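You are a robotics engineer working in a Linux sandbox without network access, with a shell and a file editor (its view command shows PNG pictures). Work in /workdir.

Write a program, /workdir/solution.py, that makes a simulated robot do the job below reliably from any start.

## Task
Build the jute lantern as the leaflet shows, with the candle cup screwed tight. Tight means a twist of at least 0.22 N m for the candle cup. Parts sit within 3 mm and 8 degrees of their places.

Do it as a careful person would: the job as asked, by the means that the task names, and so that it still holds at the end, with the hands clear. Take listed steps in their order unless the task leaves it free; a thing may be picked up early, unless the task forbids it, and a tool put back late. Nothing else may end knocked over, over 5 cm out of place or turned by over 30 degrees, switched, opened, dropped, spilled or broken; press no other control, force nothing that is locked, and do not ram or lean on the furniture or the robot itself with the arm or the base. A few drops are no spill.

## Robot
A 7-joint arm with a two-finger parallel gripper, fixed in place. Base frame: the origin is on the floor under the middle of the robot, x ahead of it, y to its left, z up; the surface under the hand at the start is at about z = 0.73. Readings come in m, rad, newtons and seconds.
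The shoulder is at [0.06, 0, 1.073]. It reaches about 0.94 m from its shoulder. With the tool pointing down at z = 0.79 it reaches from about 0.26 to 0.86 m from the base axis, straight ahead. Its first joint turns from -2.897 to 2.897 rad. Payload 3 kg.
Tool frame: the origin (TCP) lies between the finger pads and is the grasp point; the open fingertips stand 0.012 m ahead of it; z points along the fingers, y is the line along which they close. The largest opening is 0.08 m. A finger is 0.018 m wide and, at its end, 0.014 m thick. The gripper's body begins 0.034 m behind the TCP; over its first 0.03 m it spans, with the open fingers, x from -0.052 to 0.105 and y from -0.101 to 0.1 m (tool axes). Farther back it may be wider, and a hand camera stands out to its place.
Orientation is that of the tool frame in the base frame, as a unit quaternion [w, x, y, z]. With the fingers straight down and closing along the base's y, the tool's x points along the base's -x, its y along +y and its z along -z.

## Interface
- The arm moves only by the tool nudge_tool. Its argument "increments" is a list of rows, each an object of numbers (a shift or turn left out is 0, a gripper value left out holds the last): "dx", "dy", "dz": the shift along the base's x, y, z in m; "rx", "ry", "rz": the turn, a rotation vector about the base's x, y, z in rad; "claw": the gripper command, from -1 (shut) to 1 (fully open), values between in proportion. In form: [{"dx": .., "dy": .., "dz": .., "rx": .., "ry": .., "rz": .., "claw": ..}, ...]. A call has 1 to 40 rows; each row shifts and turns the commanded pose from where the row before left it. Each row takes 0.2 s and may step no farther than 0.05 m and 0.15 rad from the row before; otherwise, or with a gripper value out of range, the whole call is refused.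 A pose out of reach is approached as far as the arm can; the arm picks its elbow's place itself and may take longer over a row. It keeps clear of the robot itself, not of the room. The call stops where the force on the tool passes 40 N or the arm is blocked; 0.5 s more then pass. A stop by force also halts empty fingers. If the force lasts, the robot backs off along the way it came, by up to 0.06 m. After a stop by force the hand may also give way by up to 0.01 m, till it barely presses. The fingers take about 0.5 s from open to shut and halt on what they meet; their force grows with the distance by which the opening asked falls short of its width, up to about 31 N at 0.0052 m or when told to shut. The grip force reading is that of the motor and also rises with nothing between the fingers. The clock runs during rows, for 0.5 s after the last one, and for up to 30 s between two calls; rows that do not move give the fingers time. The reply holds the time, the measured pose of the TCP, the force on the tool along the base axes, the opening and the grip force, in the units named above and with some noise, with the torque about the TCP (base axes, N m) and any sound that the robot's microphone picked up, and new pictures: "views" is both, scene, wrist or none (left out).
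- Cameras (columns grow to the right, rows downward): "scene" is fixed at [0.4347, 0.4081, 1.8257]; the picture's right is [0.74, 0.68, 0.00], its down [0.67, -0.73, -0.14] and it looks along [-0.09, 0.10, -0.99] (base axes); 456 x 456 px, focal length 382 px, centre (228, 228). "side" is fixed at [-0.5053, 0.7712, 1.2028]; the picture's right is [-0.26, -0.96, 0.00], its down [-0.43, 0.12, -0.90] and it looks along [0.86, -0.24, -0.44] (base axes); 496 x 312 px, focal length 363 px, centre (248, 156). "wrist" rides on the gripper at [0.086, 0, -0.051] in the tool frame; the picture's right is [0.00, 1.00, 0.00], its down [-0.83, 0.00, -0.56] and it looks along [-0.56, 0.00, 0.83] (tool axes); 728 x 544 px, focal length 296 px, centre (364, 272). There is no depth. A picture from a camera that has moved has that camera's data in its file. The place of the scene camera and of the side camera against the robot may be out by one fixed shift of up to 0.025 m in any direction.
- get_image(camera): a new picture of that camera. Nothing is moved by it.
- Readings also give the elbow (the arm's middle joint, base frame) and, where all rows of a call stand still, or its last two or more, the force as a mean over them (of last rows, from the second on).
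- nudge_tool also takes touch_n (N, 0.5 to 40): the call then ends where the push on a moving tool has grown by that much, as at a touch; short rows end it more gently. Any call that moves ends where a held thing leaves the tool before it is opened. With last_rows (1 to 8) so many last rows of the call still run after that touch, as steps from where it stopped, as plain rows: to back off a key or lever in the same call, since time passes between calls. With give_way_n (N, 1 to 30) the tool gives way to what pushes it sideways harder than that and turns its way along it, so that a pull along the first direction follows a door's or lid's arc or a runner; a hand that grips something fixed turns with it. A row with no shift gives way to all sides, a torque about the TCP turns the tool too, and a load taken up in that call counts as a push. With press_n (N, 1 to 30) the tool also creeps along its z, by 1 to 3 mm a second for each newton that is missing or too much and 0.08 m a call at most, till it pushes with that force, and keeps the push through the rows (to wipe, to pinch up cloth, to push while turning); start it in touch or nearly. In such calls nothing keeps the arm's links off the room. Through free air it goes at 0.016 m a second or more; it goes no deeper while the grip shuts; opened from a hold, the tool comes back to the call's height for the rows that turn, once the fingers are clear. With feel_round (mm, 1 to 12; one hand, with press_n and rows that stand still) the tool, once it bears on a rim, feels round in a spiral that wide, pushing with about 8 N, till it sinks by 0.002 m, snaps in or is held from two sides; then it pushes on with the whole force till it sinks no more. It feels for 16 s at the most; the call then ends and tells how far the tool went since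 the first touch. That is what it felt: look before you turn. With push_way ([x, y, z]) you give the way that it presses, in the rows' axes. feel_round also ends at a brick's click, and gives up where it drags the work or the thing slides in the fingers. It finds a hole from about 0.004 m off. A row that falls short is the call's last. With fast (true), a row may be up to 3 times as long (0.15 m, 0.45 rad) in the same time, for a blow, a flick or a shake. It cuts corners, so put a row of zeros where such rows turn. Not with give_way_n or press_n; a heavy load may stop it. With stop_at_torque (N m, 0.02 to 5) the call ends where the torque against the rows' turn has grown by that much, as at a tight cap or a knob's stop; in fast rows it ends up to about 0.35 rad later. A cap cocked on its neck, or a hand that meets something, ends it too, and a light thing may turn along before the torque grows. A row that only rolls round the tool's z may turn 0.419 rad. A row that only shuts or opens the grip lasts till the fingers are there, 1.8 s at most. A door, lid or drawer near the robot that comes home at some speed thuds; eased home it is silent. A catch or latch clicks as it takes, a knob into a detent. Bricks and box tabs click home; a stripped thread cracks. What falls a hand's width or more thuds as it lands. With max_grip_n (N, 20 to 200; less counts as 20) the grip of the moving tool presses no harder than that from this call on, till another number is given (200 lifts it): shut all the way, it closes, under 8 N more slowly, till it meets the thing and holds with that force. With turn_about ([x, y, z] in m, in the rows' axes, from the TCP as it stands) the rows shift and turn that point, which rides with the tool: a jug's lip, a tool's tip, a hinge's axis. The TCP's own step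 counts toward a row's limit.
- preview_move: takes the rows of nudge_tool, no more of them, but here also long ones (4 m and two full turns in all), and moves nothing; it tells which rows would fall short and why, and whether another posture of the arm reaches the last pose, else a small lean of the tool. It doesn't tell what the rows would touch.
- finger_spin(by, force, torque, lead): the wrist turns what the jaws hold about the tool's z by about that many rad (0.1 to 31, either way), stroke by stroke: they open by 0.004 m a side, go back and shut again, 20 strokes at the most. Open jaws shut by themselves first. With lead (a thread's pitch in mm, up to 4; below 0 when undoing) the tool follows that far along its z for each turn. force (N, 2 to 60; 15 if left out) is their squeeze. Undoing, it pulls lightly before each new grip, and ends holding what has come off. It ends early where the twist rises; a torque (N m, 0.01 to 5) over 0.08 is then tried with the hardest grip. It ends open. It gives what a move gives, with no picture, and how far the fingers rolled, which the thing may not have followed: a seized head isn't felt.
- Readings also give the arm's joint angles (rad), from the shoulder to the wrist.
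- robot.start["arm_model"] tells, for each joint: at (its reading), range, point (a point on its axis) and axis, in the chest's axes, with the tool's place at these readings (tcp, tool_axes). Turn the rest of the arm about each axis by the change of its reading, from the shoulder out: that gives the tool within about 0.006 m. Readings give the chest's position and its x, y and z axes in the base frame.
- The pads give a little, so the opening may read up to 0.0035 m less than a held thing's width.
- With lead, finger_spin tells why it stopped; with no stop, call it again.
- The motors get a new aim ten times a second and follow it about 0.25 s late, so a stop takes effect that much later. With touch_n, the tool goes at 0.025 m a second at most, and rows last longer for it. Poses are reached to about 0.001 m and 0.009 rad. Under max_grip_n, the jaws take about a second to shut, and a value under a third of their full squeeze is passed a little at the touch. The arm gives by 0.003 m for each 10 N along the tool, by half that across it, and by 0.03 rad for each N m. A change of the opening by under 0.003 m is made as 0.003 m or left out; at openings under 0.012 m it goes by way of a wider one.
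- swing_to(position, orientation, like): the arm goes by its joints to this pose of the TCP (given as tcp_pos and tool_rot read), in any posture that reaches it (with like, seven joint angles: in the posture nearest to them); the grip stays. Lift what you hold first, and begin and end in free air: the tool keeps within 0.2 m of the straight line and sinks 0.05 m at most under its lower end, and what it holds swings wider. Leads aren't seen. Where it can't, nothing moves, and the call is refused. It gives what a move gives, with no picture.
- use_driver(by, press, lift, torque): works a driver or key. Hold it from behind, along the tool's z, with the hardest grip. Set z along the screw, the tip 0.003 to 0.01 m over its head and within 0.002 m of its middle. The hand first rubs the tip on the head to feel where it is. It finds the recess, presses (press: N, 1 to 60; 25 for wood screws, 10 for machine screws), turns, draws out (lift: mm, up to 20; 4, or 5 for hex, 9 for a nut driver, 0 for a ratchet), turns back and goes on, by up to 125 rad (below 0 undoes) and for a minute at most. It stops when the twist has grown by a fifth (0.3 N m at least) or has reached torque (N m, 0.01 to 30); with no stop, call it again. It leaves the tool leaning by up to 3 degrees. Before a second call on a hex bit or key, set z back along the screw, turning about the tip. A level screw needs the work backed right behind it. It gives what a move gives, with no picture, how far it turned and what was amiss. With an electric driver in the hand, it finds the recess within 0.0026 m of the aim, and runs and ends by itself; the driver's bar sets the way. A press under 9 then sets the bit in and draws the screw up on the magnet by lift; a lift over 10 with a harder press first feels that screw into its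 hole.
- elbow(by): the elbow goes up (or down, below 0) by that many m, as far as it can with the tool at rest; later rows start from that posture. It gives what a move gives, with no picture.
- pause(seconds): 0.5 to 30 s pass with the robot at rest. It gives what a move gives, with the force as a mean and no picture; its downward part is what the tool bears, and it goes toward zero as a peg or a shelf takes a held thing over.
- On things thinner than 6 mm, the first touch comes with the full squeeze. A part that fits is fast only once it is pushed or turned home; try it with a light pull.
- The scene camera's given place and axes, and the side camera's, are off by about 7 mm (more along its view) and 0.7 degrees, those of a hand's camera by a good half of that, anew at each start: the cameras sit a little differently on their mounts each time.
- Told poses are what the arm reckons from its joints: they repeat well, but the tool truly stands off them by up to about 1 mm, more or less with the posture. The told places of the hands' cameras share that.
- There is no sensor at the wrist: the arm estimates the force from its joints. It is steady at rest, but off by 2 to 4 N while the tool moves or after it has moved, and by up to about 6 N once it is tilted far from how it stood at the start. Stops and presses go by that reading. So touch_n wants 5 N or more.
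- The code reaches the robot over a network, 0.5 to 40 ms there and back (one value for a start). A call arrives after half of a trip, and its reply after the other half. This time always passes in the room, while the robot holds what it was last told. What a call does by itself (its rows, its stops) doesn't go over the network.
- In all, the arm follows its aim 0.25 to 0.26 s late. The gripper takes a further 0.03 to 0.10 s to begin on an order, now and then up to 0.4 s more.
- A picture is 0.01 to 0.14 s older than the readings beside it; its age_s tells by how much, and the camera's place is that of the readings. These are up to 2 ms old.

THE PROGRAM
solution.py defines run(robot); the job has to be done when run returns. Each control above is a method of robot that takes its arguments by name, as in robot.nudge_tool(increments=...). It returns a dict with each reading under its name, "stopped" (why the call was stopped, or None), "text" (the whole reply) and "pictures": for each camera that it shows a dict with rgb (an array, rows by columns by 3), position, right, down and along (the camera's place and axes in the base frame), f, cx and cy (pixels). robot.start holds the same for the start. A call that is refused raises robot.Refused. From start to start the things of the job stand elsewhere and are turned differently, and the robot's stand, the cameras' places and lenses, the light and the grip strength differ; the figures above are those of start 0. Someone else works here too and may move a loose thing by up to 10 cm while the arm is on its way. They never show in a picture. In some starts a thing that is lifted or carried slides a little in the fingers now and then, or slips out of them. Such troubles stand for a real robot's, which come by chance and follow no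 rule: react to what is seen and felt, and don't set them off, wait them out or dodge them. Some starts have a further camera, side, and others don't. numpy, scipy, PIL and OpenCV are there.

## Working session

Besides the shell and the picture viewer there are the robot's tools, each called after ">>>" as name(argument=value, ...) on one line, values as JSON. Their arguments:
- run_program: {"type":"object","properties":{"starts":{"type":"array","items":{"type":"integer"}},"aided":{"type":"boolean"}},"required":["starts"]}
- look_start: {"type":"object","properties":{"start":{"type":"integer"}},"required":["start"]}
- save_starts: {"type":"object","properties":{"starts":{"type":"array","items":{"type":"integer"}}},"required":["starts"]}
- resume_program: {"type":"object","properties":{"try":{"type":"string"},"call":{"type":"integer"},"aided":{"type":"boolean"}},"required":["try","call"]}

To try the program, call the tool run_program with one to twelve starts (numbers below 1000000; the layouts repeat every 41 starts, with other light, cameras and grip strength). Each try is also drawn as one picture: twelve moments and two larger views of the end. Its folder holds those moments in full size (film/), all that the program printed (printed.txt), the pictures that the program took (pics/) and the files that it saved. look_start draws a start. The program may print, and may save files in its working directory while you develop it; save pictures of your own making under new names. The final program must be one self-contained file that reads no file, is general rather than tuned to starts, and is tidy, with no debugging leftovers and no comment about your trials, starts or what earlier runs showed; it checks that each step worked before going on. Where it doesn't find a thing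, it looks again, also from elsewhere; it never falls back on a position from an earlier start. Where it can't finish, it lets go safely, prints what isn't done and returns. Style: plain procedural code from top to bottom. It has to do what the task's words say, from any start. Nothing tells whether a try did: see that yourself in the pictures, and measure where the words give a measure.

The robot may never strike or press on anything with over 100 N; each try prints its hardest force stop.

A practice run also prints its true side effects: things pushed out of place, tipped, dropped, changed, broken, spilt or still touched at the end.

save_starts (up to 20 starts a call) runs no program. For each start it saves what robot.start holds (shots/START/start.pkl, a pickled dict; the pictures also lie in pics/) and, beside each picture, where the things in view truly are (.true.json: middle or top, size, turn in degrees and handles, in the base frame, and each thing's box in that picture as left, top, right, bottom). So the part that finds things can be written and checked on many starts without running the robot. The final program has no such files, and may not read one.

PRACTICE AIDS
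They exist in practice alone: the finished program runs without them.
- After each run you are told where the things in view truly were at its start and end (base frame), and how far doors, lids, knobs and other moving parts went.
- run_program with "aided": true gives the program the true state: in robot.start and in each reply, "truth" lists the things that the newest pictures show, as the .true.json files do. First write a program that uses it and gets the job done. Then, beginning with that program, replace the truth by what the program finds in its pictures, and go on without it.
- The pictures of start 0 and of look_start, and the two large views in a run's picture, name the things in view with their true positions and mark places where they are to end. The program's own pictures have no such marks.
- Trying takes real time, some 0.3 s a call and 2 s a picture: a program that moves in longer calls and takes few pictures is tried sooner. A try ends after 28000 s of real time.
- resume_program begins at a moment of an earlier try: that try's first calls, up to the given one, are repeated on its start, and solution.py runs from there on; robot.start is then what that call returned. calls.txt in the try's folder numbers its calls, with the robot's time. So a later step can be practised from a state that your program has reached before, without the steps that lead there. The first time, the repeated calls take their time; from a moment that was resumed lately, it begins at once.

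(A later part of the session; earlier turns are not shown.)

```bash
cd /workdir && wc -l src/*.py && cat src/10_base.py src/20_shapes.py
```

```text
  183 src/10_base.py
  127 src/20_shapes.py
  100 src/25_clear.py
  146 src/30_vision.py
   56 src/35_calib.py
   62 src/40_find.py
  179 src/50_survey.py
  243 src/60_pick.py
  203 src/70_place.py
   66 src/90_run.py
 1365 total
"""Builds the jute lantern: drums and discs, floor, candle cup, candle, four panels, roof."""
from types import SimpleNamespace

import cv2
import numpy as np
from scipy.ndimage import gaussian_filter1d
from scipy.optimize import least_squares
from scipy.spatial.transform import Rotation

TABLE, BOARD = 0.730, 0.738
ARM = np.array([0.06, 0.0, 1.073])
REACH, NEAREST = 0.703, 0.305
UP = np.array([0.0, 0.0, 1.0])
FLIP = np.diag([-1.0, 1.0, -1.0])


class Trouble(Exception):
    """A step cannot be done the way it was tried."""


# ---------------------------------------------------------------- poses (4 x 4 matrices)

def turn(vector):
    return Rotation.from_rotvec(vector).as_matrix()


def turn_of(matrix):
    return Rotation.from_matrix(matrix).as_rotvec()


def frame(position, axes=np.eye(3)):
    pose = np.eye(4)
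    pose[:3, :3], pose[:3, 3] = axes, position
    return pose


def upright(position, yaw=0.0):
    return frame(position, turn(UP * yaw))


def turns(position, count):
    return [upright(position, 2 * np.pi * k / count) for k in range(count)]


def shifted(pose, by):
    return frame(pose[:3, 3] + by, pose[:3, :3])


def apply(pose, points):
    return np.asarray(points) @ pose[:3, :3].T + pose[:3, 3]


def unit(vectors):
    return vectors / (np.linalg.norm(vectors, axis=-1, keepdims=True) + 1e-12)


def wrap(angle, period=2 * np.pi):
    return (angle + period / 2) % period - period / 2


def bearing(vector):
    return np.arctan2(vector[1], vector[0])


def heading(angle):
    return np.array([np.cos(angle), np.sin(angle), 0.0])


def lean_of(axis):
    """The shortest turn that takes the vertical to this axis."""
    return unit(np.cross(UP, axis)) * np.arccos(np.clip(axis[2], -1, 1))


def yaw_of(axes):
    return bearing((turn(-lean_of(axes[:, 2])) @ axes)[:, 0])


def hand(yaw, pitch=0.0):
    """Tool axes with the fingers down and the camera looking towards yaw; pitch swings the fingers that way."""
    return turn(UP * yaw) @ turn([0, -pitch, 0]) @ FLIP


# ---------------------------------------------------------------- the arm

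def side_of(point):
    return bearing(point - ARM)


def wrist_angle(pose):
    """The hand's yaw against the arm's own direction, counted from the middle of the last joint's range."""
    return wrap(yaw_of(pose[:3, :3] @ FLIP) - side_of(pose[:3, 3]) - 0.8)


def stretch(pose):
    """How far the wrist is from the shoulder when the tool has this pose."""
    arm = pose[:3, 3] - 0.207 * pose[:3, 2] - ARM
    return np.hypot(arm @ pose[:3, 2], np.linalg.norm(np.cross(arm, pose[:3, 2])) - 0.088)


def cramped(pose):
    """Whether the wrist comes too near the robot's body when the tool has this pose."""
    return np.hypot(*(pose[:3, 3] - 0.207 * pose[:3, 2] - ARM)[:2]) < NEAREST


def strain(pose):
    """How awkward a pose is for the arm; above 1 it is out of the question."""
    far, twist = stretch(pose), abs(wrist_angle(pose))
    return 0.1 * max(0, far - 0.66) / 0.04 + 0.02 * twist ** 2 + (far > REACH) + (twist > 2.5) + 2 * cramped(pose)


def within_reach(pose):
    """The pose, moved towards the arm or away from it as far as that takes."""
    outwards = 0.003 * heading(side_of(pose[:3, 3]))
    while stretch(pose) > REACH:
        pose = shifted(pose, -outwards)
    while cramped(pose):
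        pose = shifted(pose, outwards)
    return pose


def take_reply(w, reply):
    s, x, y, z = reply["tool_rot"]
    w.reply = reply
    w.tool = frame(reply["tcp_pos"], Rotation.from_quat([x, y, z, s]).as_matrix())
    w.width = reply["grip_width"]
    return reply


def way_to(w, goal, step, turn_step):
    """Poses up to the goal that curve round the arm's base and turn the wrist the way its range allows."""
    ends = [np.r_[side_of(pose[:3, 3]), np.hypot(*(pose[:2, 3] - ARM[:2])), pose[2, 3], wrist_angle(pose),
                  lean_of(-pose[:3, 2])] for pose in (w.tool, goal)]
    wound = -0.8 - w.reply["joint angles"][4] - w.reply["joint angles"][6]
    ends[0][3] = wound + wrap(ends[0][3] - wound)
    if abs(wrap(ends[1][3] - ends[0][3])) < 0.3:
        ends[1][3] = ends[0][3] + wrap(ends[1][3] - ends[0][3])
    change = ends[1] - ends[0]
    length = np.linalg.norm(change[:3] * [max(ends[0][1], ends[1][1]), 1, 1])
    swing = abs(change[0] + change[3]) + np.linalg.norm(change[4:])
    count = int(max(1, np.ceil(length / step), np.ceil(swing / turn_step)))
    return [frame(ARM * [1, 1, 0] + heading(side) * radius + UP * height, turn(lean) @ hand(side + wrist + 0.8))
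            for side, radius, height, wrist, *lean in np.linspace(*ends, count + 1)[1:]]


def claw(opening):
    return float(np.clip(opening / 0.04 - 1, -1, 1))


def follow(w, poses, opening=None, **options):
    """Goes through the poses, one a row; tells whether the arm was stopped or fell short."""
    rows = [dict(zip(("dx", "dy", "dz", "rx", "ry", "rz"),
                     np.r_[pose[:3, 3] - last[:3, 3], turn_of(pose[:3, :3] @ last[:3, :3].T)].tolist()))
            for last, pose in zip([w.tool] + poses, poses)]
    if opening is not None:
        rows[0]["claw"] = claw(opening)
    for first in range(0, len(rows), 40):
        if take_reply(w, w.robot.nudge_tool(increments=rows[first:first + 40], **options))["stopped"]:
            break
    if w.held and (w.width < 0.6 * w.held.width or w.reply["finger_force"] < 1.5):
        name, w.held = w.held.kind.name, None
        raise Trouble(f"the {name} slipped out of the fingers")
    miss = np.linalg.inv(w.tool) @ poses[-1]
    return bool(w.reply["stopped"]) or np.linalg.norm(miss[:3, 3]) > 0.007 or np.linalg.norm(turn_of(miss[:3, :3])) > 0.07


def move(w, goal, step=0.035, **options):
    return follow(w, way_to(w, goal, step, min(0.14, 8 * step)), **options)


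def feel(w, goal, step=0.002):
    """Goes slowly to the goal; tells whether it got there without a touch."""
    return not move(w, goal, step, touch_n=7)


def grip(w, opening):
    """Sets the opening; gives the width at which the fingers come to rest."""
    if take_reply(w, w.robot.nudge_tool(increments=[{"claw": claw(opening)}, {}, {}]))["stopped"]:
        take_reply(w, w.robot.nudge_tool(increments=[{}, {}, {}]))
    return w.width


def at_height(pose, z):
    return shifted(pose, UP * (z - pose[2, 3]))


# ---------------------------------------------------------------- shapes
# An edge sample is a row of five vectors: its point, the edge's direction, the normals of the two faces that
# meet there, and the side on which it is darker (zero if that depends on the background).

def ring(radius, z, face=1, wall=1, dark=0):
    """The rim of a round face that looks up (face 1) or down; wall -1 is a hole's; dark -1 is darker inside."""
    angles = np.linspace(0, 2 * np.pi, int(np.clip(radius * 3000, 20, 80)), endpoint=False)
    out = np.c_[np.cos(angles), np.sin(angles), 0 * angles]
    return np.stack([out * radius + UP * z, np.cross(UP, out), out * 0 + UP * face, out * wall, out * dark], 1)


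def line(start, end, first, second, dark=(0, 0, 0)):
    start, end = np.array(start, float), np.array(end, float)
    count = int(np.clip(np.linalg.norm(end - start) / 0.003, 4, 24))
    shares = (np.arange(count) + 0.75) / (count + 0.5)
    return np.array([[start + (end - start) * share, unit(end - start), first, second, dark] for share in shares])


def around(edges, count=4):
    """The edges, repeated evenly round the vertical."""
    return np.concatenate([edges @ turn(UP * 2 * np.pi * k / count).T for k in range(count)])


def square(half, z, face=1, wall=1, dark=0, length=None):
    length = length or half
    return around(line([half, -length, z], [half, length, z], UP * face, [wall, 0, 0], [dark, 0, 0]))


def shape(*edges, barrels=(), core=0.0, light=1.0):
    """Barrels are round walls (radius, from, to) seen by their outline; with a core they are a square's corners.

    light weighs brightness against hue.
    """
    return SimpleNamespace(edges=np.concatenate([np.zeros((0, 5, 3)), *edges]), barrels=barrels, core=core, light=light)


def patch(inner, outer, z):
    """Points spread over a level ring."""
    angles, radii = np.arange(90) * 2.4, np.linspace(inner, outer, 90)
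    return np.c_[radii * np.cos(angles), radii * np.sin(angles), 0 * radii + z]


def part(name, form, face, height, radius, paint, hue, grip=0.0, width=0.0, period=0.0, squeezes=(), give=0.0075):
    """A part has its origin under its middle. face is the height of the edges that show best from above.

    paint are points that show its hue, which is counted from the foot's. It is held at the height grip, where it
    is width wide; the opening may then read less by give. squeezes are how far under its width the fingers are
    told to close, if not all the way. period is its symmetry (0: round).
    """
    return SimpleNamespace(name=name, form=form, face=face, height=height, radius=radius, paint=paint,
                           hue=np.array(hue), grip=grip, width=width, period=period, squeezes=squeezes or (width,), give=give)


def drum(colour, radius, height, hue):
    """A drum is squeezed only a little, so that its hole stays round."""
    form = shape(ring(HOLE, height, wall=-1, dark=-1), ring(radius - 0.002, height), ring(radius - 0.0002, 0.0024, -1),
                 barrels=[(radius - 0.0002, 0.0024, height - 0.0024)])
    return part(colour + " drum", form, height, height, radius, patch(0.01, radius - 0.0025, height), hue,
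                height - 0.001, 2 * radius, squeezes=(0.006, 0.007, 0.005, 0.008))


def panel_form(thick, end_weight):
    half, top, edges = 0.0378, 0.09, []
    for side in (-1, 1):
        edges.append(line([-half, side * thick, top], [half, side * thick, top], UP, [0, side, 0]))
        edges += [line([side * half, -thick, z], [side * half, thick, z], face, [side, 0, 0])
                  for z, face in ((top, UP), (0, -UP))] * end_weight
        for face in (-1, 1):
            for low, high in ((0, 0.012), (0.081, top)):
                corner = np.array([side * half, face * thick, 0])
                edges.append(line(corner + UP * low, corner + UP * high, [side, 0, 0], [0, face, 0]))
    return shape(*edges)


def lying_panel(name):
    """A panel on its face, with its top towards x."""
    z = 0.006
    edges = [line([0.045, -0.038, z], [0.045, 0.038, z], UP, [1, 0, 0]),
             line([0.031, -0.028, z], [0.031, 0.028, z], UP, [-1, 0, 0], [-1, 0, 0]),
             line([-0.031, 0.028, z], [0.031, 0.028, z], UP, [0, -1, 0], [0, -1, 0])[::2]]
    edges += [line([0.031, side * 0.038, z], [0.045, side * 0.038, z], UP, [0, side, 0]) for side in (-1, 1)] * 2
    return part(name, shape(around(np.concatenate(edges), 2)), z, 0.007, 0.045, patch(0, 0.03, z), (0, -0.03),
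                0.012, 0.076, np.pi, squeezes=(0.018,), give=0.017)


def floor_form():
    ends = [line([0.0405, side * 0.0386, RIM], [0.0455, side * 0.0386, RIM], UP, [0, -side, 0], [0, -side, 0])
            for side in (-1, 1)]
    return shape(square(0.052, RIM), square(0.04585, RIM, wall=-1, dark=-1, length=0.037),
                 square(0.0402, RIM, dark=1, length=0.034), square(0.035, RIM, wall=-1, dark=-1),
                 around(np.concatenate(ends)), ring(0.0139, 0.02), square(0.0044, 0.02, wall=-1, dark=-1, length=0.0035))


HOLE, RIM, SLOT = 0.0075, 0.018, 0.043
BASE, SHOULDER, TENON, STUD = 0.024, 0.136, 0.156, 0.166
THREAD = 4 * 2 * np.pi

FOOT = part("foot", shape(ring(0.0647, 0.022), ring(0.0069, 0.022, -1), ring(0.0061, SHOULDER), ring(0.0021, STUD),
                          barrels=[(0.0069, BASE, SHOULDER - 0.001), (0.0029, TENON + 0.001, STUD - 0.002)], light=0.4),
            0.022, STUD, 0.065, patch(0.035, 0.06, 0.022), (0, 0))
SQUARE = shape(barrels=[(0.0003, SHOULDER + 0.002, TENON - 0.001)], core=0.0037)
BROWN = drum("brown", 0.029, 0.022, (0.05, 0.02))
RED = drum("red", 0.026, 0.022, (0.21, -0.04))
YELLOW = drum("yellow", 0.023, 0.020, (0.02, 0.17))
WHITE = drum("white", 0.020, 0.018, (-0.05, -0.09))
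DISC = part("walnut disc", shape(ring(HOLE, 0.01, wall=-1, dark=-1), ring(0.014, 0.01), ring(0.016, 0.008),
                                 ring(0.016, 0.002, -1), barrels=[(0.016, 0.002, 0.008)]),
            0.01, 0.01, 0.016, patch(0.009, 0.013, 0.01), (0.07, -0.11), 0.0135, 0.032)
FLOOR = part("floor", floor_form(), RIM, 0.02, 0.052, patch(0.017, 0.033, 0.008), (0.01, 0.03), 0.0215, 0.028, np.pi / 2)
CUP = part("candle cup", shape(ring(0.0187, 0.024, wall=-1), ring(0.0218, 0.024), ring(0.0216, 0.008, -1),
                               barrels=[(0.0217, 0.008, 0.023)]),
           0.024, 0.024, 0.022, patch(0.004, 0.021, 0.024), (0.16, 0.88), 0.02, 0.044)
CANDLE = part("candle", shape(ring(0.0174, 0.04), ring(0.0179, 0.003, -1), barrels=[(0.0179, 0.004, 0.039)]),
              0.04, 0.053, 0.018, patch(0.007, 0.016, 0.04), (-0.1, -0.12), 0.034, 0.036)
PANEL = part("panel", panel_form(0.0025, 1), 0.09, 0.09, 0.038, np.linspace([-0.035, 0, 0.09], [0.035, 0, 0.09], 30),
             (0.01, -0.01), 0.075, 0.007, np.pi, give=0.0035)
EDGE_ON = panel_form(0.002, 3)
FALLEN, LAID = lying_panel("fallen panel"), lying_panel("laid panel")
ROOF = part("roof", shape(square(0.054, 0.013), square(0.054, 0, -1), ring(0.0455, 0.016, dark=1), ring(0.006, 0.036),
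                          barrels=[(0.01, 0.023, 0.033)]),
            0.015, 0.036, 0.054, patch(0.02, 0.042, 0.016), (0.01, 0.01), 0.032, 0.02, np.pi / 2)
PEG = part("peg", shape(ring(0.0055, 0.011, dark=1), barrels=[(0.006, 0, 0.01)]), 0.011, 0.011, 0.006,
           patch(0, 0.004, 0.011), (0.1, 0.08))
RINGS = [BROWN, DISC, RED, DISC, YELLOW, DISC, WHITE]
PARTS = RINGS + [FLOOR, CUP, CANDLE] + [PANEL] * 4 + [ROOF]
```

```bash
cd /workdir && cat src/70_place.py src/90_run.py
```

```text
# ---------------------------------------------------------------- putting a part on the lantern

def locate(w, views):
    """Measures where the lantern stands: by its floor once that is on, before by its rod and top ring."""
    parts = built(w)
    views = [without(view, parts[len(RINGS) + 1:] + ([thing(w.held.kind, view.tool @ w.held.pose)] if w.held else []))
             for view in views]
    if len(parts) > len(RINGS):
        seat = w.built[len(RINGS)].pose
        pose, edges = max((fit(views, FLOOR.form, w.foot @ upright([0, 0, 0], yaw) @ seat,
                               [0.002, 0.002, 0.001, 0.003, 0.003, 0.02], (5, 3, 2, 1.5, 1, 1))
                           for yaw in (0, 0.08, -0.08, -0.16, -0.24)), key=lambda entry: entry[1])
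        pose = pose @ np.linalg.inv(seat)
    else:
        stack = BASE + sum(item.kind.height for item in parts)
        rod = [(0.0069, stack + 0.002, SHOULDER - 0.001)] * 2 * (stack < SHOULDER - 0.01)
        form = shape(ring(0.0647, 0.022)[::4], ring(0.0021, STUD), ring(0.0061, SHOULDER), light=0.4,
                     barrels=rod + [(0.0029, TENON + 0.001, STUD - 0.002)] * 4)
        pose, edges = fit(views, form, w.foot, [0.002, 0.002, 0.001, 0.002, 0.002, 0], (5, 3, 2, 1.5, 1, 1))
    if edges < 0.2:
        raise Trouble("the lantern is not where it was")
    w.foot = pose


def measure_tenon(w):
    """Turns the foot's frame so that it is square with the tenon."""
    top, side, views = apply(w.foot, UP * TENON), side_of(w.foot[:3, 3]), []
    for yaw in side + np.arange(8) * np.pi / 16 - 0.2:
        travel(w, frame(top + 0.04 * heading(yaw) + UP * 0.002, hand(yaw)), 0.08)
        views.append(snap(w))
    locate(w, views)
    w.foot = max((fit(views, SQUARE, w.foot @ upright([0, 0, 0], yaw), [0.0002, 0.0002, 0.0002, 0, 0, 0.1], (2, 1.5, 1, 1))
                  for yaw in np.arange(0, np.pi / 2, 0.13)), key=lambda entry: entry[1])[0]


def line_up(w, seats, gap, near):
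    """Brings the held part over the handiest of its seats (poses in the foot's frame) and measures both.

    They are measured gap apart and end near apart. Gives the seat and the tool's pose for it. The floor hides the
    rod from the camera, so with it in the hand it is only checked that the lantern stands where it was measured.
    """
    def tool_for(seat):
        return w.foot @ seat @ np.linalg.inv(w.held.pose)

    seat = w.aim = min(seats, key=lambda seat: strain(tool_for(seat)))
    over = shifted(tool_for(seat), UP * gap)
    aside = 0.1 if w.held.kind is FLOOR else 0.06
    travel(w, within_reach(shifted(over, -aside * unit(over[:3, 0] * [1, 1, 0]))))
    first = snap(w)
    go(w, over, step=0.015)
    second = snap(w)
    check_grip(w, second)
    if w.held.kind is not FLOOR:
        locate(w, [first, second])
    elif not shows(w, first, WHITE, built(w)[-1].pose):
        raise Trouble("the lantern is not where it was")
    for height in gap, near:
        go(w, shifted(tool_for(seat), UP * height), step=0.005)
    return seat, tool_for(seat)


def shows(w, view, kind, pose):
    """Whether the picture shows the part within 3 mm of this pose."""
    play = 0.0002 if any(kind is other for other in RINGS + [CUP]) else 0.001
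    found, edges = fit([view], kind.form, pose, [play, play, 0.002, 0.01, 0.01, 0.03 * bool(kind.period)], (4, 3, 2, 1.5, 1))
    return (edges > 0.28 and likeness(w, view, kind, found) > (0.07 if kind is DISC or kind is CUP else 0.5)
            and np.linalg.norm(apply(found, UP * kind.face) - apply(pose, UP * kind.face)) < 0.003)


def look_at(w, kind, pose, yaw, distance):
    """A picture of a part's place on the lantern, with the camera looking towards yaw."""
    top = apply(pose, UP * kind.face)
    travel(w, lifted_clear(w, facing(w, hand(yaw), top, distance, 0.6), 0.08, [thing(kind, pose)]), 0.08)
    return snap(w)


def is_seated(w, kind, seat):
    """Looks, from up to three sides, whether the part is on its seat."""
    pose, side = w.foot @ seat, side_of(w.foot[:3, 3])
    return any(shows(w, look_at(w, kind, pose, yaw, 0.17), kind, pose)
               for yaw in (yaw_of(w.tool[:3, :3] @ FLIP), side, side + 1.6))


def stuck_on_lantern(w, kind, seat):
    """A list with the part in it, if it has stayed on the lantern beside or above its seat."""
    pose, side = w.foot @ seat, side_of(w.foot[:3, 3])
    views = [look_at(w, kind, pose, side + turn_by, 0.22) for turn_by in (2.0, 1.0, 0.0, -1.0)]
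    places = [apply(pose, UP * rise) for rise in np.arange(0, max(0.02, TENON - seat[2, 3]), 0.016)]
    return [item for item in rummage(w, views, kind, 0.42, places) if all(shows(w, view, kind, item.pose) for view in views)]


def confirm(w, kind, seat):
    if not is_seated(w, kind, seat):
        raise Trouble(f"the {kind.name} is not on its seat")
    w.built.append(thing(kind, seat))


def thread_ring(w, kind):
    """Takes a drum or disc as far down the rod as the hand can follow, and lets it slide home."""
    pick(w, kind)
    height = BASE + sum(item.kind.height for item in w.built)
    seat, goal = line_up(w, turns(UP * height, 16), STUD - height + 0.03, STUD - height + 0.004)
    lowest = max(goal[2, 3], apply(w.foot, UP * STUD)[2] - 0.03)
    mouth = goal[2, 3] + SHOULDER - height - lowest
    insert(w, at_height(goal, lowest), mouth, mouth - 0.005, [frame(shift) for shift in spiral(12, 0.0012)])
    let_go(w)
    confirm(w, kind, seat)


def fit_floor(w, kind):
    measure_tenon(w)
    pick(w, kind)
    seat, goal = line_up(w, turns(UP * SHOULDER, 4), 0.06, STUD - SHOULDER + 0.004)
    tries = [upright(shift, yaw) for yaw in (0, 0.06, -0.06) for shift in spiral(12, 0.0006)]
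    insert(w, shifted(goal, -UP * 0.002), TENON - SHOULDER + 0.002, 0.005, tries)
    let_go(w)
    confirm(w, kind, seat)


def set_cup(w, kind):
    """Stands the cup on the start of the stud's thread."""
    pick(w, kind)
    seat, goal = line_up(w, turns(UP * (TENON + 0.0045), 16), 0.045, 0.013)
    insert(w, shifted(goal, -UP * 0.004), 0.011, 0.007, [frame(shift) for shift in spiral(12, 0.0012)])
    let_go(w)
    confirm(w, kind, seat)


def straddle_cup(w, turn_by):
    """Brings the open fingers round the cup, upright and centred on the stud."""
    centre = apply(w.foot, UP * (TENON + CUP.grip + 0.002))
    pose = frame(centre, hand(side_of(centre) + turn_by))
    if np.linalg.norm(w.tool[:3, 3] - centre) > 0.01:
        travel(w, shifted(pose, UP * 0.04), 0.06)
        locate(w, [snap(w)])
        pose[:2, 3] = apply(w.foot, UP * TENON)[:2]
    go(w, pose, step=0.012, opening=0.06)


def spin_cup(w):
    """Spins the cup down its thread until it meets the floor."""
    for _ in range(9):
        if w.spun < THREAD:
            straddle_cup(w, 0.8)
            reply = take_reply(w, w.robot.finger_spin(by=min(6.3, THREAD + 0.1 - w.spun), force=20, torque=0.2, lead=1.0))
            w.spun = THREAD if "twist" in (reply["stopped"] or "") else w.spun + abs(reply.get("fingers rolled", 0))


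def wring_cup(w, start):
    """Turns the cup on by one stroke, pressing lightly; tells whether the whole lantern has turned along with it.

    Pressed onto the table like this, the lantern only turns under about twice the twist that is asked for.
    """
    straddle_cup(w, 2.6)
    grip(w, 0.0)
    stopped = move(w, shifted(w.tool, -UP * 0.002), 0.001)
    for count in range(17):
        locate(w, [snap(w)])
        tight = wrap(start - yaw_of(w.foot[:3, :3])) > 0.24
        if tight or stopped or count == 16:
            break
        stopped = follow(w, [frame(w.tool[:3, 3], turn(-UP * angle) @ w.tool[:3, :3]) for angle in (0.05, 0.1, 0.15)])
    grip(w, 0.06)
    return tight


def tighten_cup(w, kind):
    spin_cup(w)
    locate(w, [snap(w)])
    start, seat = yaw_of(w.foot[:3, :3]), upright(UP * TENON)
    tight = any(wring_cup(w, start) for _ in range(5))
    go(w, shifted(w.tool, UP * 0.035), step=0.01)
    if not (tight and is_seated(w, kind, seat)):
        raise Trouble("the candle cup does not come tight")
    w.built[-1].pose = seat


def set_candle(w, kind):
    pick(w, kind)
    seat, goal = line_up(w, turns(UP * (TENON + 0.0115), 16), 0.04, 0.019)
    insert(w, shifted(goal, -UP * 0.003), 0.016, 0.007, [frame(shift) for shift in spiral(15, 0.001)])
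    let_go(w)
    confirm(w, kind, seat)


def set_panel(w, kind):
    pick(w, kind)
    side = (0, 2, 1, 3)[sum(item.kind is PANEL for item in w.built)] * np.pi / 2
    place = heading(side) * SLOT + UP * (SHOULDER + 0.0055)
    seat, goal = line_up(w, [upright(place, side + way * np.pi / 2) for way in (-1, 1)], 0.1, 0.019)
    insert(w, shifted(goal, -UP * 0.003), 0.016, 0.007, [frame(shift) for shift in spiral(25, 0.0007)])
    let_go(w)
    confirm(w, kind, seat)


def set_roof(w, kind):
    pick(w, kind)
    seat, goal = line_up(w, turns(UP * (SHOULDER + 0.0955 - 0.008), 4), 0.04, 0.015)
    insert(w, shifted(goal, -UP * 0.003), 0.012, 0.007, [frame(shift) for shift in spiral(12, 0.002)])
    let_go(w)
    confirm(w, kind, seat)


# ---------------------------------------------------------------- the job

STEPS = ([("find", FOOT, get_bearings)] + [("thread", kind, thread_ring) for kind in RINGS]
         + [("fit", FLOOR, fit_floor), ("put on", CUP, set_cup), ("tighten", CUP, tighten_cup), ("put in", CANDLE, set_candle)]
         + [("slot in", PANEL, set_panel)] * 4 + [("put on", ROOF, set_roof)])


def free_hand(w):
    """Sets down what the hand holds, opens it and takes it up out of the way."""
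    if w.held:
        feel(w, shifted(w.tool, UP * 0.04))
        set_down(w, [w.held.home])
    grip(w, min(0.08, w.width + 0.01))
    feel(w, within_reach(at_height(w.tool, max(w.tool[2, 3] + 0.01, 1.03))), 0.005)
    mend_posture(w)


def recover(w, kind):
    """Gets ready for another attempt, with everything to be looked for afresh; tells if the part is on its seat."""
    if w.held:
        w.aim = None
    free_hand(w)
    w.loose = []
    if kind is not FOOT:
        find_lantern_again(w)
    if w.aim is not None:
        if is_seated(w, kind, w.aim):
            w.built.append(thing(kind, w.aim))
            return True
        w.loose = stuck_on_lantern(w, kind, w.aim)
        w.aim = w.aim if w.loose else None
    return False


def see_through(w, kind, step):
    """Does a step, and tries it again if it goes wrong; tells whether it is done."""
    w.aim = None
    for attempt in range(8):
        try:
            if not (attempt and recover(w, kind)):
                step(w, kind)
            return True
        except (Trouble, w.robot.Refused) as trouble:
            print(f"Setback: {trouble}.")
    return False


def build(w):
    while w.done < len(STEPS) and see_through(w, *STEPS[w.done][1:]):
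        w.done += 1


def run(robot):
    w = SimpleNamespace(robot=robot, done=0, spun=0.0, held=None, aim=None, built=[], loose=[], fixed=[], taken=[], mistaken=[],
                        leaflet=np.zeros((0, 3)), foot=frame([0, 0, 0]))
    picture = take_reply(w, robot.start)["pictures"]["wrist"]
    w.mount = w.told_mount = np.linalg.inv(w.tool) @ frame(picture["position"], camera_axes(picture))
    build(w)
    try:
        free_hand(w)
    except (Trouble, robot.Refused) as trouble:
        print(f"The hand is not clear, because {trouble}.")
    undone = [f"{verb} the {kind.name}" for verb, kind, _ in STEPS[w.done:]]
    print(f"Not done: {', '.join(undone)}." if undone else "The lantern is built.")
```

```bash
cd /workdir && cat src/25_clear.py src/30_vision.py src/35_calib.py src/40_find.py
```

```text
# ---------------------------------------------------------------- keeping the hand clear

BODY = np.array([[[-0.022, -0.103, -0.11], [0.022, 0.103, -0.034]], [[-0.033, -0.103, -0.11], [0.033, 0.103, -0.053]],
                 [[-0.055, -0.03, -0.11], [0.0, 0.03, -0.046]], [[0.072, -0.018, -0.11], [0.109, 0.018, -0.04]],
                 [[0.03, -0.018, -0.11], [0.072, 0.018, -0.063]], [[-0.062, -0.062, -0.3], [0.062, 0.062, -0.1]]])


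def finger_boxes(opening):
    """The fingers as boxes (low corner, high corner) in the tool's frame."""
    boxes = []
    for half, outer, low, high in ((0.009, 0.014, -0.008, 0.012), (0.0105, 0.021, -0.02, -0.008),
                                   (0.0105, 0.028, -0.036, -0.02)):
        boxes.append([[-half, opening / 2, low], [half, opening / 2 + outer, high]])
        boxes.append([[-half, -opening / 2 - outer, low], [half, -opening / 2, high]])
    return np.array(boxes)


def corners(low, high):
    return np.array(np.meshgrid(*zip(low, high))).reshape(3, -1).T


def thing(kind, pose, score=1.0):
    return SimpleNamespace(kind=kind, pose=pose, score=score)


def bulk(item):
    """Points all over a thing, down to the table."""
    points = apply(item.pose, np.r_[item.kind.form.edges[::2, 0], item.kind.paint[::3], [UP * item.kind.height]])
    if item.kind is FOOT:
        points = np.r_[points, apply(item.pose, ring(0.007, STUD)[::4, 0])]
    points = np.concatenate([points - UP * drop for drop in np.arange(0, points[:, 2].max() - TABLE, 0.012)])
    points = points[points[:, 2] > TABLE]
    return points[np.unique((points / 0.004).round(), axis=0, return_index=True)[1]]


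def obstacles(w, near, but=None):
    """Points on everything known that stands near this place."""
    items = [thing(FOOT, w.foot)] + built(w) + w.loose + w.fixed
    points = np.concatenate([w.leaflet] + [bulk(item) for item in items if item is not but
                                           and np.hypot(*(item.pose[:2, 3] - near[:2])) < 0.3])
    return points[np.hypot(*(points[:, :2] - near[:2]).T) < 0.22]


def built(w):
    """The parts that are on the lantern, with their poses in the room."""
    return [thing(item.kind, w.foot @ item.pose) for item in w.built]


def clearance(tool, opening, points):
    """The smallest gap between the hand and the points; below 0 they are inside it."""
    local = apply(np.linalg.inv(tool), points).astype(np.float32)
    boxes = np.r_[BODY, finger_boxes(opening)].astype(np.float32)
    local = local[(np.abs(local - [0.025, 0, -0.14]) < [0.11, 0.125, 0.175]).all(1)]
    return np.maximum(boxes[:, :1] - local, local - boxes[:, 1:]).max(2).min(initial=0.02)


def lifted_clear(w, pose, opening, also=()):
    """The pose, within reach and raised until the hand is clear of everything."""
    points = np.concatenate([obstacles(w, pose[:3, 3])] + [bulk(item) for item in also])
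    while clearance(within_reach(pose), opening, points) < 0.012:
        pose = shifted(pose, UP * 0.005)
    return within_reach(pose)


def go(w, goal, **options):
    if move(w, goal, **options):
        raise Trouble("the arm did not get where it was sent")


def travel(w, goal, opening=None):
    """Goes to the goal: straight if that is near and free, else up, over everything and down."""
    way = way_to(w, goal, 0.01, 0.1)
    points = obstacles(w, goal[:3, 3]) if len(way) < 12 and not w.held else None
    if points is None or min(clearance(pose, max(opening or 0, w.width), points) for pose in way) < 0.008:
        top = max([TABLE + STUD] + [item.pose[2, 3] + item.kind.height for item in built(w)])
        load = apply(w.held.pose, np.r_[w.held.kind.form.edges[:, 0], [[0, 0, 0]]]) if w.held else np.zeros((1, 3))
        hang = max(0.02, -(load @ w.tool[2, :3]).min(), -(load @ goal[2, :3]).min())
        height = max(top + hang + 0.025, min(w.tool[2, 3], goal[2, 3]))
        if w.tool[2, 3] < height - 0.002:
            go(w, within_reach(at_height(w.tool, height)), step=0.025)
        mend_posture(w)
        go(w, within_reach(at_height(goal, max(height, goal[2, 3]))), opening=opening)
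    go(w, goal, step=0.025, opening=opening)


def mend_posture(w):
    """Takes the empty hand high up and brings elbow and wrist back to their usual posture, if they have left it."""
    joints = w.reply["joint angles"]
    if (abs(joints[2]) > 0.8 or abs(joints[4]) > 1.5) and not w.held:
        move(w, within_reach(at_height(w.tool, max(w.tool[2, 3], 1.1))))
        side = side_of(w.tool[:3, 3])
        x, y, z, s = Rotation.from_matrix(hand(side + 0.8)).as_quat().tolist()
        place = ARM * [1, 1, 0] + 0.5 * heading(side) + UP * 1.12
        try:
            take_reply(w, w.robot.swing_to(position=place.tolist(), orientation=[s, x, y, z],
                                           like=[float(side), 0.0, 0.0, 1.9, 0.0, 1.2, -0.8]))
        except w.robot.Refused:
            take_reply(w, w.robot.elbow(by=0.2))


# ---------------------------------------------------------------- pictures

def camera_axes(picture):
    left, _, right = np.linalg.svd(np.array([picture["right"], picture["down"], picture["along"]]).T)
    return left @ right


def snap(w):
    """A picture from the hand's camera, taken at rest."""
    picture = take_reply(w, w.robot.nudge_tool(increments=[{}], views="wrist"))["pictures"]["wrist"]
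    return make_view(w, picture)


def make_view(w, picture):
    """The picture with the poses of tool and camera, and with a mask of what the hand leaves free."""
    tool = frame(w.tool[:3, 3], camera_axes(picture) @ w.told_mount[:3, :3].T)
    rgb = picture["rgb"].astype(np.float32)
    view = SimpleNamespace(rgb=rgb, tool=tool, camera=tool @ w.mount, f=picture["f"],
                           centre=np.array([picture["cx"], picture["cy"]]) - 0.5)
    view.free = np.zeros(rgb.shape[:2], np.uint8)
    view.free[3:int(project(view, apply(tool, [0.022, 0, -0.033]))[1]), 3:-3] = 255
    for low, high in finger_boxes(w.width):
        cover(view, apply(tool, corners(low - 0.002, high + 0.001)))
    return view


def cover(view, points):
    """Takes the area that these points span out of the picture's mask."""
    if apply(np.linalg.inv(view.camera), points)[:, 2].min() > 0.005:
        hull = cv2.convexHull(project(view, points).round().astype(np.int32))
        cv2.fillConvexPoly(view.free, hull, 0)
        cv2.polylines(view.free, [hull], True, 0, 7)


def without(view, items):
    """A copy of the view in which these things are masked out."""
    view = SimpleNamespace(**{**vars(view), "free": view.free.copy()})
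    for item in items:
        cover(view, apply(item.pose, np.r_[item.kind.form.edges[:, 0], [UP * item.kind.height]]))
    return view


def project(view, points):
    local = (np.asarray(points) - view.camera[:3, 3]) @ view.camera[:3, :3]
    return local[..., :2] / np.maximum(local[..., 2:], 1e-3) * view.f + view.centre


def sample(image, pixels, how=cv2.INTER_LINEAR):
    grid = np.clip(pixels, -99, 9999).astype(np.float32).reshape(len(pixels), -1, 2)
    values = cv2.remap(image, grid[..., 0], grid[..., 1], how, borderMode=cv2.BORDER_REPLICATE)
    return values.reshape(pixels.shape[:-1] + image.shape[2:])


def in_sight(view, pixels):
    return sample(view.free, pixels, cv2.INTER_NEAREST) > 0


def outline(view, form, pose):
    """The shape's edge samples that face the camera: points, pixels, normals in the picture and darker sides."""
    eye = apply(np.linalg.inv(pose), view.camera[:3, 3])
    edges = [form.edges]
    for radius, low, high in form.barrels:
        if np.hypot(*eye[:2]) > 1.5 * radius:
            for side in (-1, 1):
                out = heading(bearing(eye) + side * np.arccos((radius + form.core) / np.hypot(*eye[:2])))
                rim = out * radius + np.sign(out) * form.core
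                edges.append(line(rim + UP * low, rim + UP * high, unit(eye - rim), unit(eye - rim)))
    edges = np.concatenate(edges)
    sight = unit(eye - edges[:, 0])
    edges = edges[((edges[:, 2:4] * sight[:, None]).sum(2).max(1) > 0.05)
                  & (np.abs((edges[:, 1] * sight).sum(1)) < 0.985)]
    points = apply(pose, edges[:, 0])
    pixels = project(view, points)
    along, dark = (project(view, apply(pose, edges[:, 0] + edges[:, k] * 1e-4)) - pixels for k in (1, 4))
    normals = unit(along)[:, ::-1] * [-1, 1]
    keep = in_sight(view, pixels) if len(pixels) else np.zeros(0, bool)
    return points[keep], pixels[keep], normals[keep], np.sign((dark * normals).sum(1).round(9))[keep]


def nearest_edges(view, form, pixels, normals, dark, spread):
    """How far along its normal each sample's edge lies in the picture, and how clear that edge is (0 to 1)."""
    blur = np.clip(0.5 * spread, 0.7, 2.5)
    reach = np.ceil(2.5 * spread + 3 * blur)
    steps = np.arange(-reach, reach + 0.1, 0.5)
    across = pixels[:, None] + steps[:, None] * normals[:, None]
    along = (normals[:, ::-1] * [-1, 1])[:, None]
    colours = sum(sample(view.rgb, across + along * k, cv2.INTER_CUBIC) for k in np.array([-1.5, 0, 1.5]) * blur) / 3
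    mean = colours.mean(1, keepdims=True) + 12
    slope = gaussian_filter1d(colours, 2 * blur, axis=1, order=1) * 3 * blur / np.linalg.norm(mean, axis=2, keepdims=True)
    light = (slope * unit(mean)).sum(2)
    hue = np.linalg.norm(slope - light[..., None] * unit(mean), axis=2)
    strength = np.hypot(light * form.light, hue * 3)
    before, here, after = strength[:, 2:-4], strength[:, 3:-3], strength[:, 4:-2]
    peak = (here >= before) & (here > after) & (light[:, 3:-3] * dark[:, None] <= 0)
    offsets = steps[3:-3] + 0.25 * (after - before) / np.maximum(2 * here - before - after, 1e-9)
    clear = peak * here ** 2 / (here ** 2 + 0.06 ** 2)
    best = (peak * here / (here + 0.15) * np.exp(-0.5 * (offsets / spread) ** 2)).argmax(1)
    rows = np.arange(len(best))
    return np.where(peak[rows, best], offsets[rows, best], 0), clear[rows, best]


def fit(views, form, pose, slack, spreads=(3, 2, 1.5, 1, 1), mount_slack=None):
    """Moves the shape until its edges lie on those in the pictures.

    slack tells how far it may shift along and turn about its own axes. With mount_slack the camera's seat on
    the hand is fitted as well. Gives the pose and the share of the edges that were found.
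    """
    slack = np.r_[slack, np.zeros(6) if mount_slack is None else mount_slack]
    total, found = np.zeros(12), 0.0
    for spread in spreads:
        slopes, offsets, clears = [np.zeros((0, 12))], [[]], [[]]
        for view in views:
            points, pixels, normals, dark = outline(view, form, pose)
            if len(points):
                offset, clear = nearest_edges(view, form, pixels, normals, dark, spread)
                local = apply(np.linalg.inv(view.camera), points)
                pull = np.c_[normals * view.f, -((pixels - view.centre) * normals).sum(1)] / local[:, 2:]
                own = pull @ view.camera[:3, :3].T @ pose[:3, :3]
                arms = apply(np.linalg.inv(pose), points)
                slopes.append(np.c_[own, np.cross(arms, own), -pull, -np.cross(local, pull)] * slack)
                offsets.append(offset)
                clears.append(clear)
        slopes, offsets, clears = np.concatenate(slopes), np.concatenate(offsets), np.concatenate(clears)
        if len(offsets) < 12:
            return pose, 0.0
        step = np.zeros(12)
        for scale in (1.0, 0.7, 0.5, 0.4):
            weights = clears / (1 + ((offsets - slopes @ step) / (scale * spread)) ** 2) / spread ** 2
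            step = np.linalg.solve((slopes.T * weights) @ slopes + np.eye(12), (slopes.T * weights) @ offsets - total)
        total += step
        found = np.mean(clears * np.exp(-((offsets - slopes @ step) / 0.9) ** 2))
        step = step * slack
        pose = pose @ frame(step[:3], turn(step[3:6]))
        for view in views:
            view.camera = view.camera @ frame(step[6:9], turn(step[9:]))
    return pose, found


def from_above(view, centre, half, scale):
    """The picture as a map of the level plane through centre: colours, what is in sight, and the map's points."""
    steps = np.arange(-half, half, scale)
    points = np.dstack(np.meshgrid(steps, steps) + (np.zeros((len(steps), len(steps))),)) + centre
    pixels = project(view, points)
    return sample(view.rgb, pixels, cv2.INTER_CUBIC).clip(0), in_sight(view, pixels), points


# ---------------------------------------------------------------- the camera's seat, and the leaflet

def features(view, centre):
    """Distinct spots of the picture: their directions in the camera's axes, and what they look like."""
    colours, seen, points = from_above(view, centre, 0.4, 0.0008)
    grey = np.log(colours.mean(2) + 20)
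    grey = np.clip(128 + 160 * (grey - cv2.GaussianBlur(grey, (0, 0), 12)), 0, 255).astype(np.uint8)
    finder = cv2.SIFT_create(1200, contrastThreshold=0.03, enable_precise_upscale=True)
    spots, looks = finder.detectAndCompute(grey, cv2.erode(seen.astype(np.uint8), np.ones((9, 9))))
    places = points[0, 0] + np.array([spot.pt + (0,) for spot in spots]) * 0.0008
    return unit(apply(np.linalg.inv(view.camera), places)), looks


def sight_lines(cameras, pairs):
    """For spots seen in two pictures: the two cameras' places and the two directions."""
    first, second = cameras[pairs[:, 0].astype(int)], cameras[pairs[:, 1].astype(int)]
    return (first[:, :3, 3], np.einsum("nij,nj->ni", first[:, :3, :3], pairs[:, 2:5]),
            second[:, :3, 3], np.einsum("nij,nj->ni", second[:, :3, :3], pairs[:, 5:8]))


def misses(cameras, pairs):
    """The angle by which each pair of sight lines fails to meet."""
    here, one, there, other = sight_lines(cameras, pairs)
    base = there - here
    return (np.cross(one, other) * base).sum(1) / np.linalg.norm(np.c_[np.cross(one, base), np.cross(other, base)], axis=1)


def calibrate(w, views, centre):
    """Finds the camera's seat that makes the pictures agree; gives the points in space that they share."""
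    spots = [features(view, centre) for view in views]
    pairs = np.array([[i, j, *spots[i][0][best.queryIdx], *spots[j][0][best.trainIdx]]
                      for i in range(len(views)) for j in range(i)
                      for best, second in cv2.BFMatcher().knnMatch(spots[i][1], spots[j][1], k=2)
                      if best.distance < 0.75 * second.distance])
    cameras = np.array([view.camera for view in views])
    pairs = pairs[np.abs(misses(cameras, pairs)) < 0.06]

    def errors(change):
        return np.r_[misses(cameras @ frame(change[:3], turn(change[3:])), pairs), change * 0.15]

    change = np.zeros(6)
    for scale in (0.01, 0.003, 0.0013):
        change = least_squares(errors, change, loss="cauchy", f_scale=scale, x_scale=0.003).x
    correction = frame(change[:3], turn(change[3:]))
    pairs = pairs[np.abs(misses(cameras @ correction, pairs)) < 0.002]
    if len(pairs) < 150:
        raise Trouble("the hand's pictures do not agree with each other")
    w.mount = w.mount @ correction
    for view in views:
        view.camera = view.tool @ w.mount
    here, one, there, other = sight_lines(cameras @ correction, pairs)
    across = np.cross(one, other)
    points = here + one * ((np.cross(there - here, other) * across).sum(1) / (across ** 2).sum(1))[:, None]
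    return points[np.linalg.norm(across, axis=1) > 0.12]


# ---------------------------------------------------------------- finding parts

def scan(view, kind, centre, half, count):
    """The poses near centre at which the part's top edges match the picture best."""
    scale = 0.001
    colours, seen, points = from_above(view, np.r_[centre[:2], centre[2] + kind.face], half + kind.radius * 1.5, scale)
    colours = cv2.GaussianBlur(colours, (0, 0), 0.8)
    level = cv2.GaussianBlur(colours.mean(2), (0, 0), 4)[..., None] + 15
    slope = (cv2.Sobel(colours, -1, 1, 0) + 1j * cv2.Sobel(colours, -1, 0, 1)) / 8 / level
    grain, rise = (slope ** 2).mean(2), slope.mean(2)
    grain, rise = seen * grain / (np.abs(grain) + 0.025 ** 2), seen * rise / (np.abs(rise) + 0.04)
    image = cv2.GaussianBlur(np.dstack([grain.real, grain.imag, rise.real, rise.imag]).astype(np.float32), (0, 0), 0.7)
    edges = kind.form.edges[np.abs(kind.form.edges[:, 0, 2] - kind.face) < 0.0035]
    edges = edges[np.abs(edges[:, 1, 2]) < 0.5]
    size = int(kind.radius * 1.5 / scale)
    yaws = np.arange(0, kind.period, 0.07) if kind.period else [0.0]
    scores = []
    for yaw in yaws:
        at, along, dark = ((edges[:, k, 0] + 1j * edges[:, k, 1]) * np.exp(1j * yaw) for k in (0, 1, 4))
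        stencil = np.zeros((2 * size + 1, 2 * size + 1, 4), np.float32)
        cells = np.round([at.imag / scale, at.real / scale]).astype(int) + size
        np.add.at(stencil, tuple(cells), -np.c_[(along ** 2).real, (along ** 2).imag, dark.real, dark.imag])
        scores.append(cv2.matchTemplate(image, stencil, cv2.TM_CCORR))
    best = np.max(scores, 0)
    rows, columns = np.nonzero(best == cv2.dilate(best, np.ones((13, 13))))
    order = np.argsort(-best[rows, columns])[:count]
    return [upright(points[i + size, j + size] - UP * kind.face, yaws[np.argmax([s[i, j] for s in scores])])
            for i, j in zip(rows[order], columns[order])]


def colour_of(view, points):
    """The logarithms of red, green and blue at these points; a colour that nothing has if they are out of sight."""
    pixels = project(view, points)
    seen = in_sight(view, pixels)
    return np.log(sample(view.rgb, pixels)[seen].mean(0) + 8) if seen.mean() >= 0.4 else np.array([18.0, 9.0, 0.0])


def hue_of(view, points):
    return -np.diff(colour_of(view, points))


def likeness(w, view, kind, pose):
    """How well the hue at this pose agrees with the part's (0 to 1), allowing for some overexposure."""
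    colour, hue = colour_of(view, apply(pose, kind.paint)), w.hue + kind.hue
    expected = colour[2] + np.array([hue.sum(), hue[1], 0])
    expected -= np.clip(expected - np.log(255 + 8), 0, 0.25)
    miss = np.linalg.norm(np.diff(colour - expected))
    return np.exp(-(miss / (0.09 + 0.3 * np.linalg.norm(kind.hue))) ** 3)


def rate(w, views, kind, pose, spreads=(2, 1.5, 1)):
    """Fits a part to the pictures; gives a score for its edges and hue, and its pose."""
    pose, edges = fit(views, kind.form, pose, [0.003, 0.003, 0.001 * min(2, len(views)), 0.03, 0.03, 0.05 * bool(kind.period)], spreads)
    return edges * max(likeness(w, view, kind, pose) for view in views), pose


def spot(w, view, kind, centre, half, count=10):
    """Where the part may be in this picture, as (score, pose), the likeliest first."""
    found = [rate(w, [view], kind, pose) for pose in scan(view, kind, centre, half, count) if likeness(w, view, kind, pose) > 0.1]
    return sorted(found, key=lambda entry: -entry[0])
```

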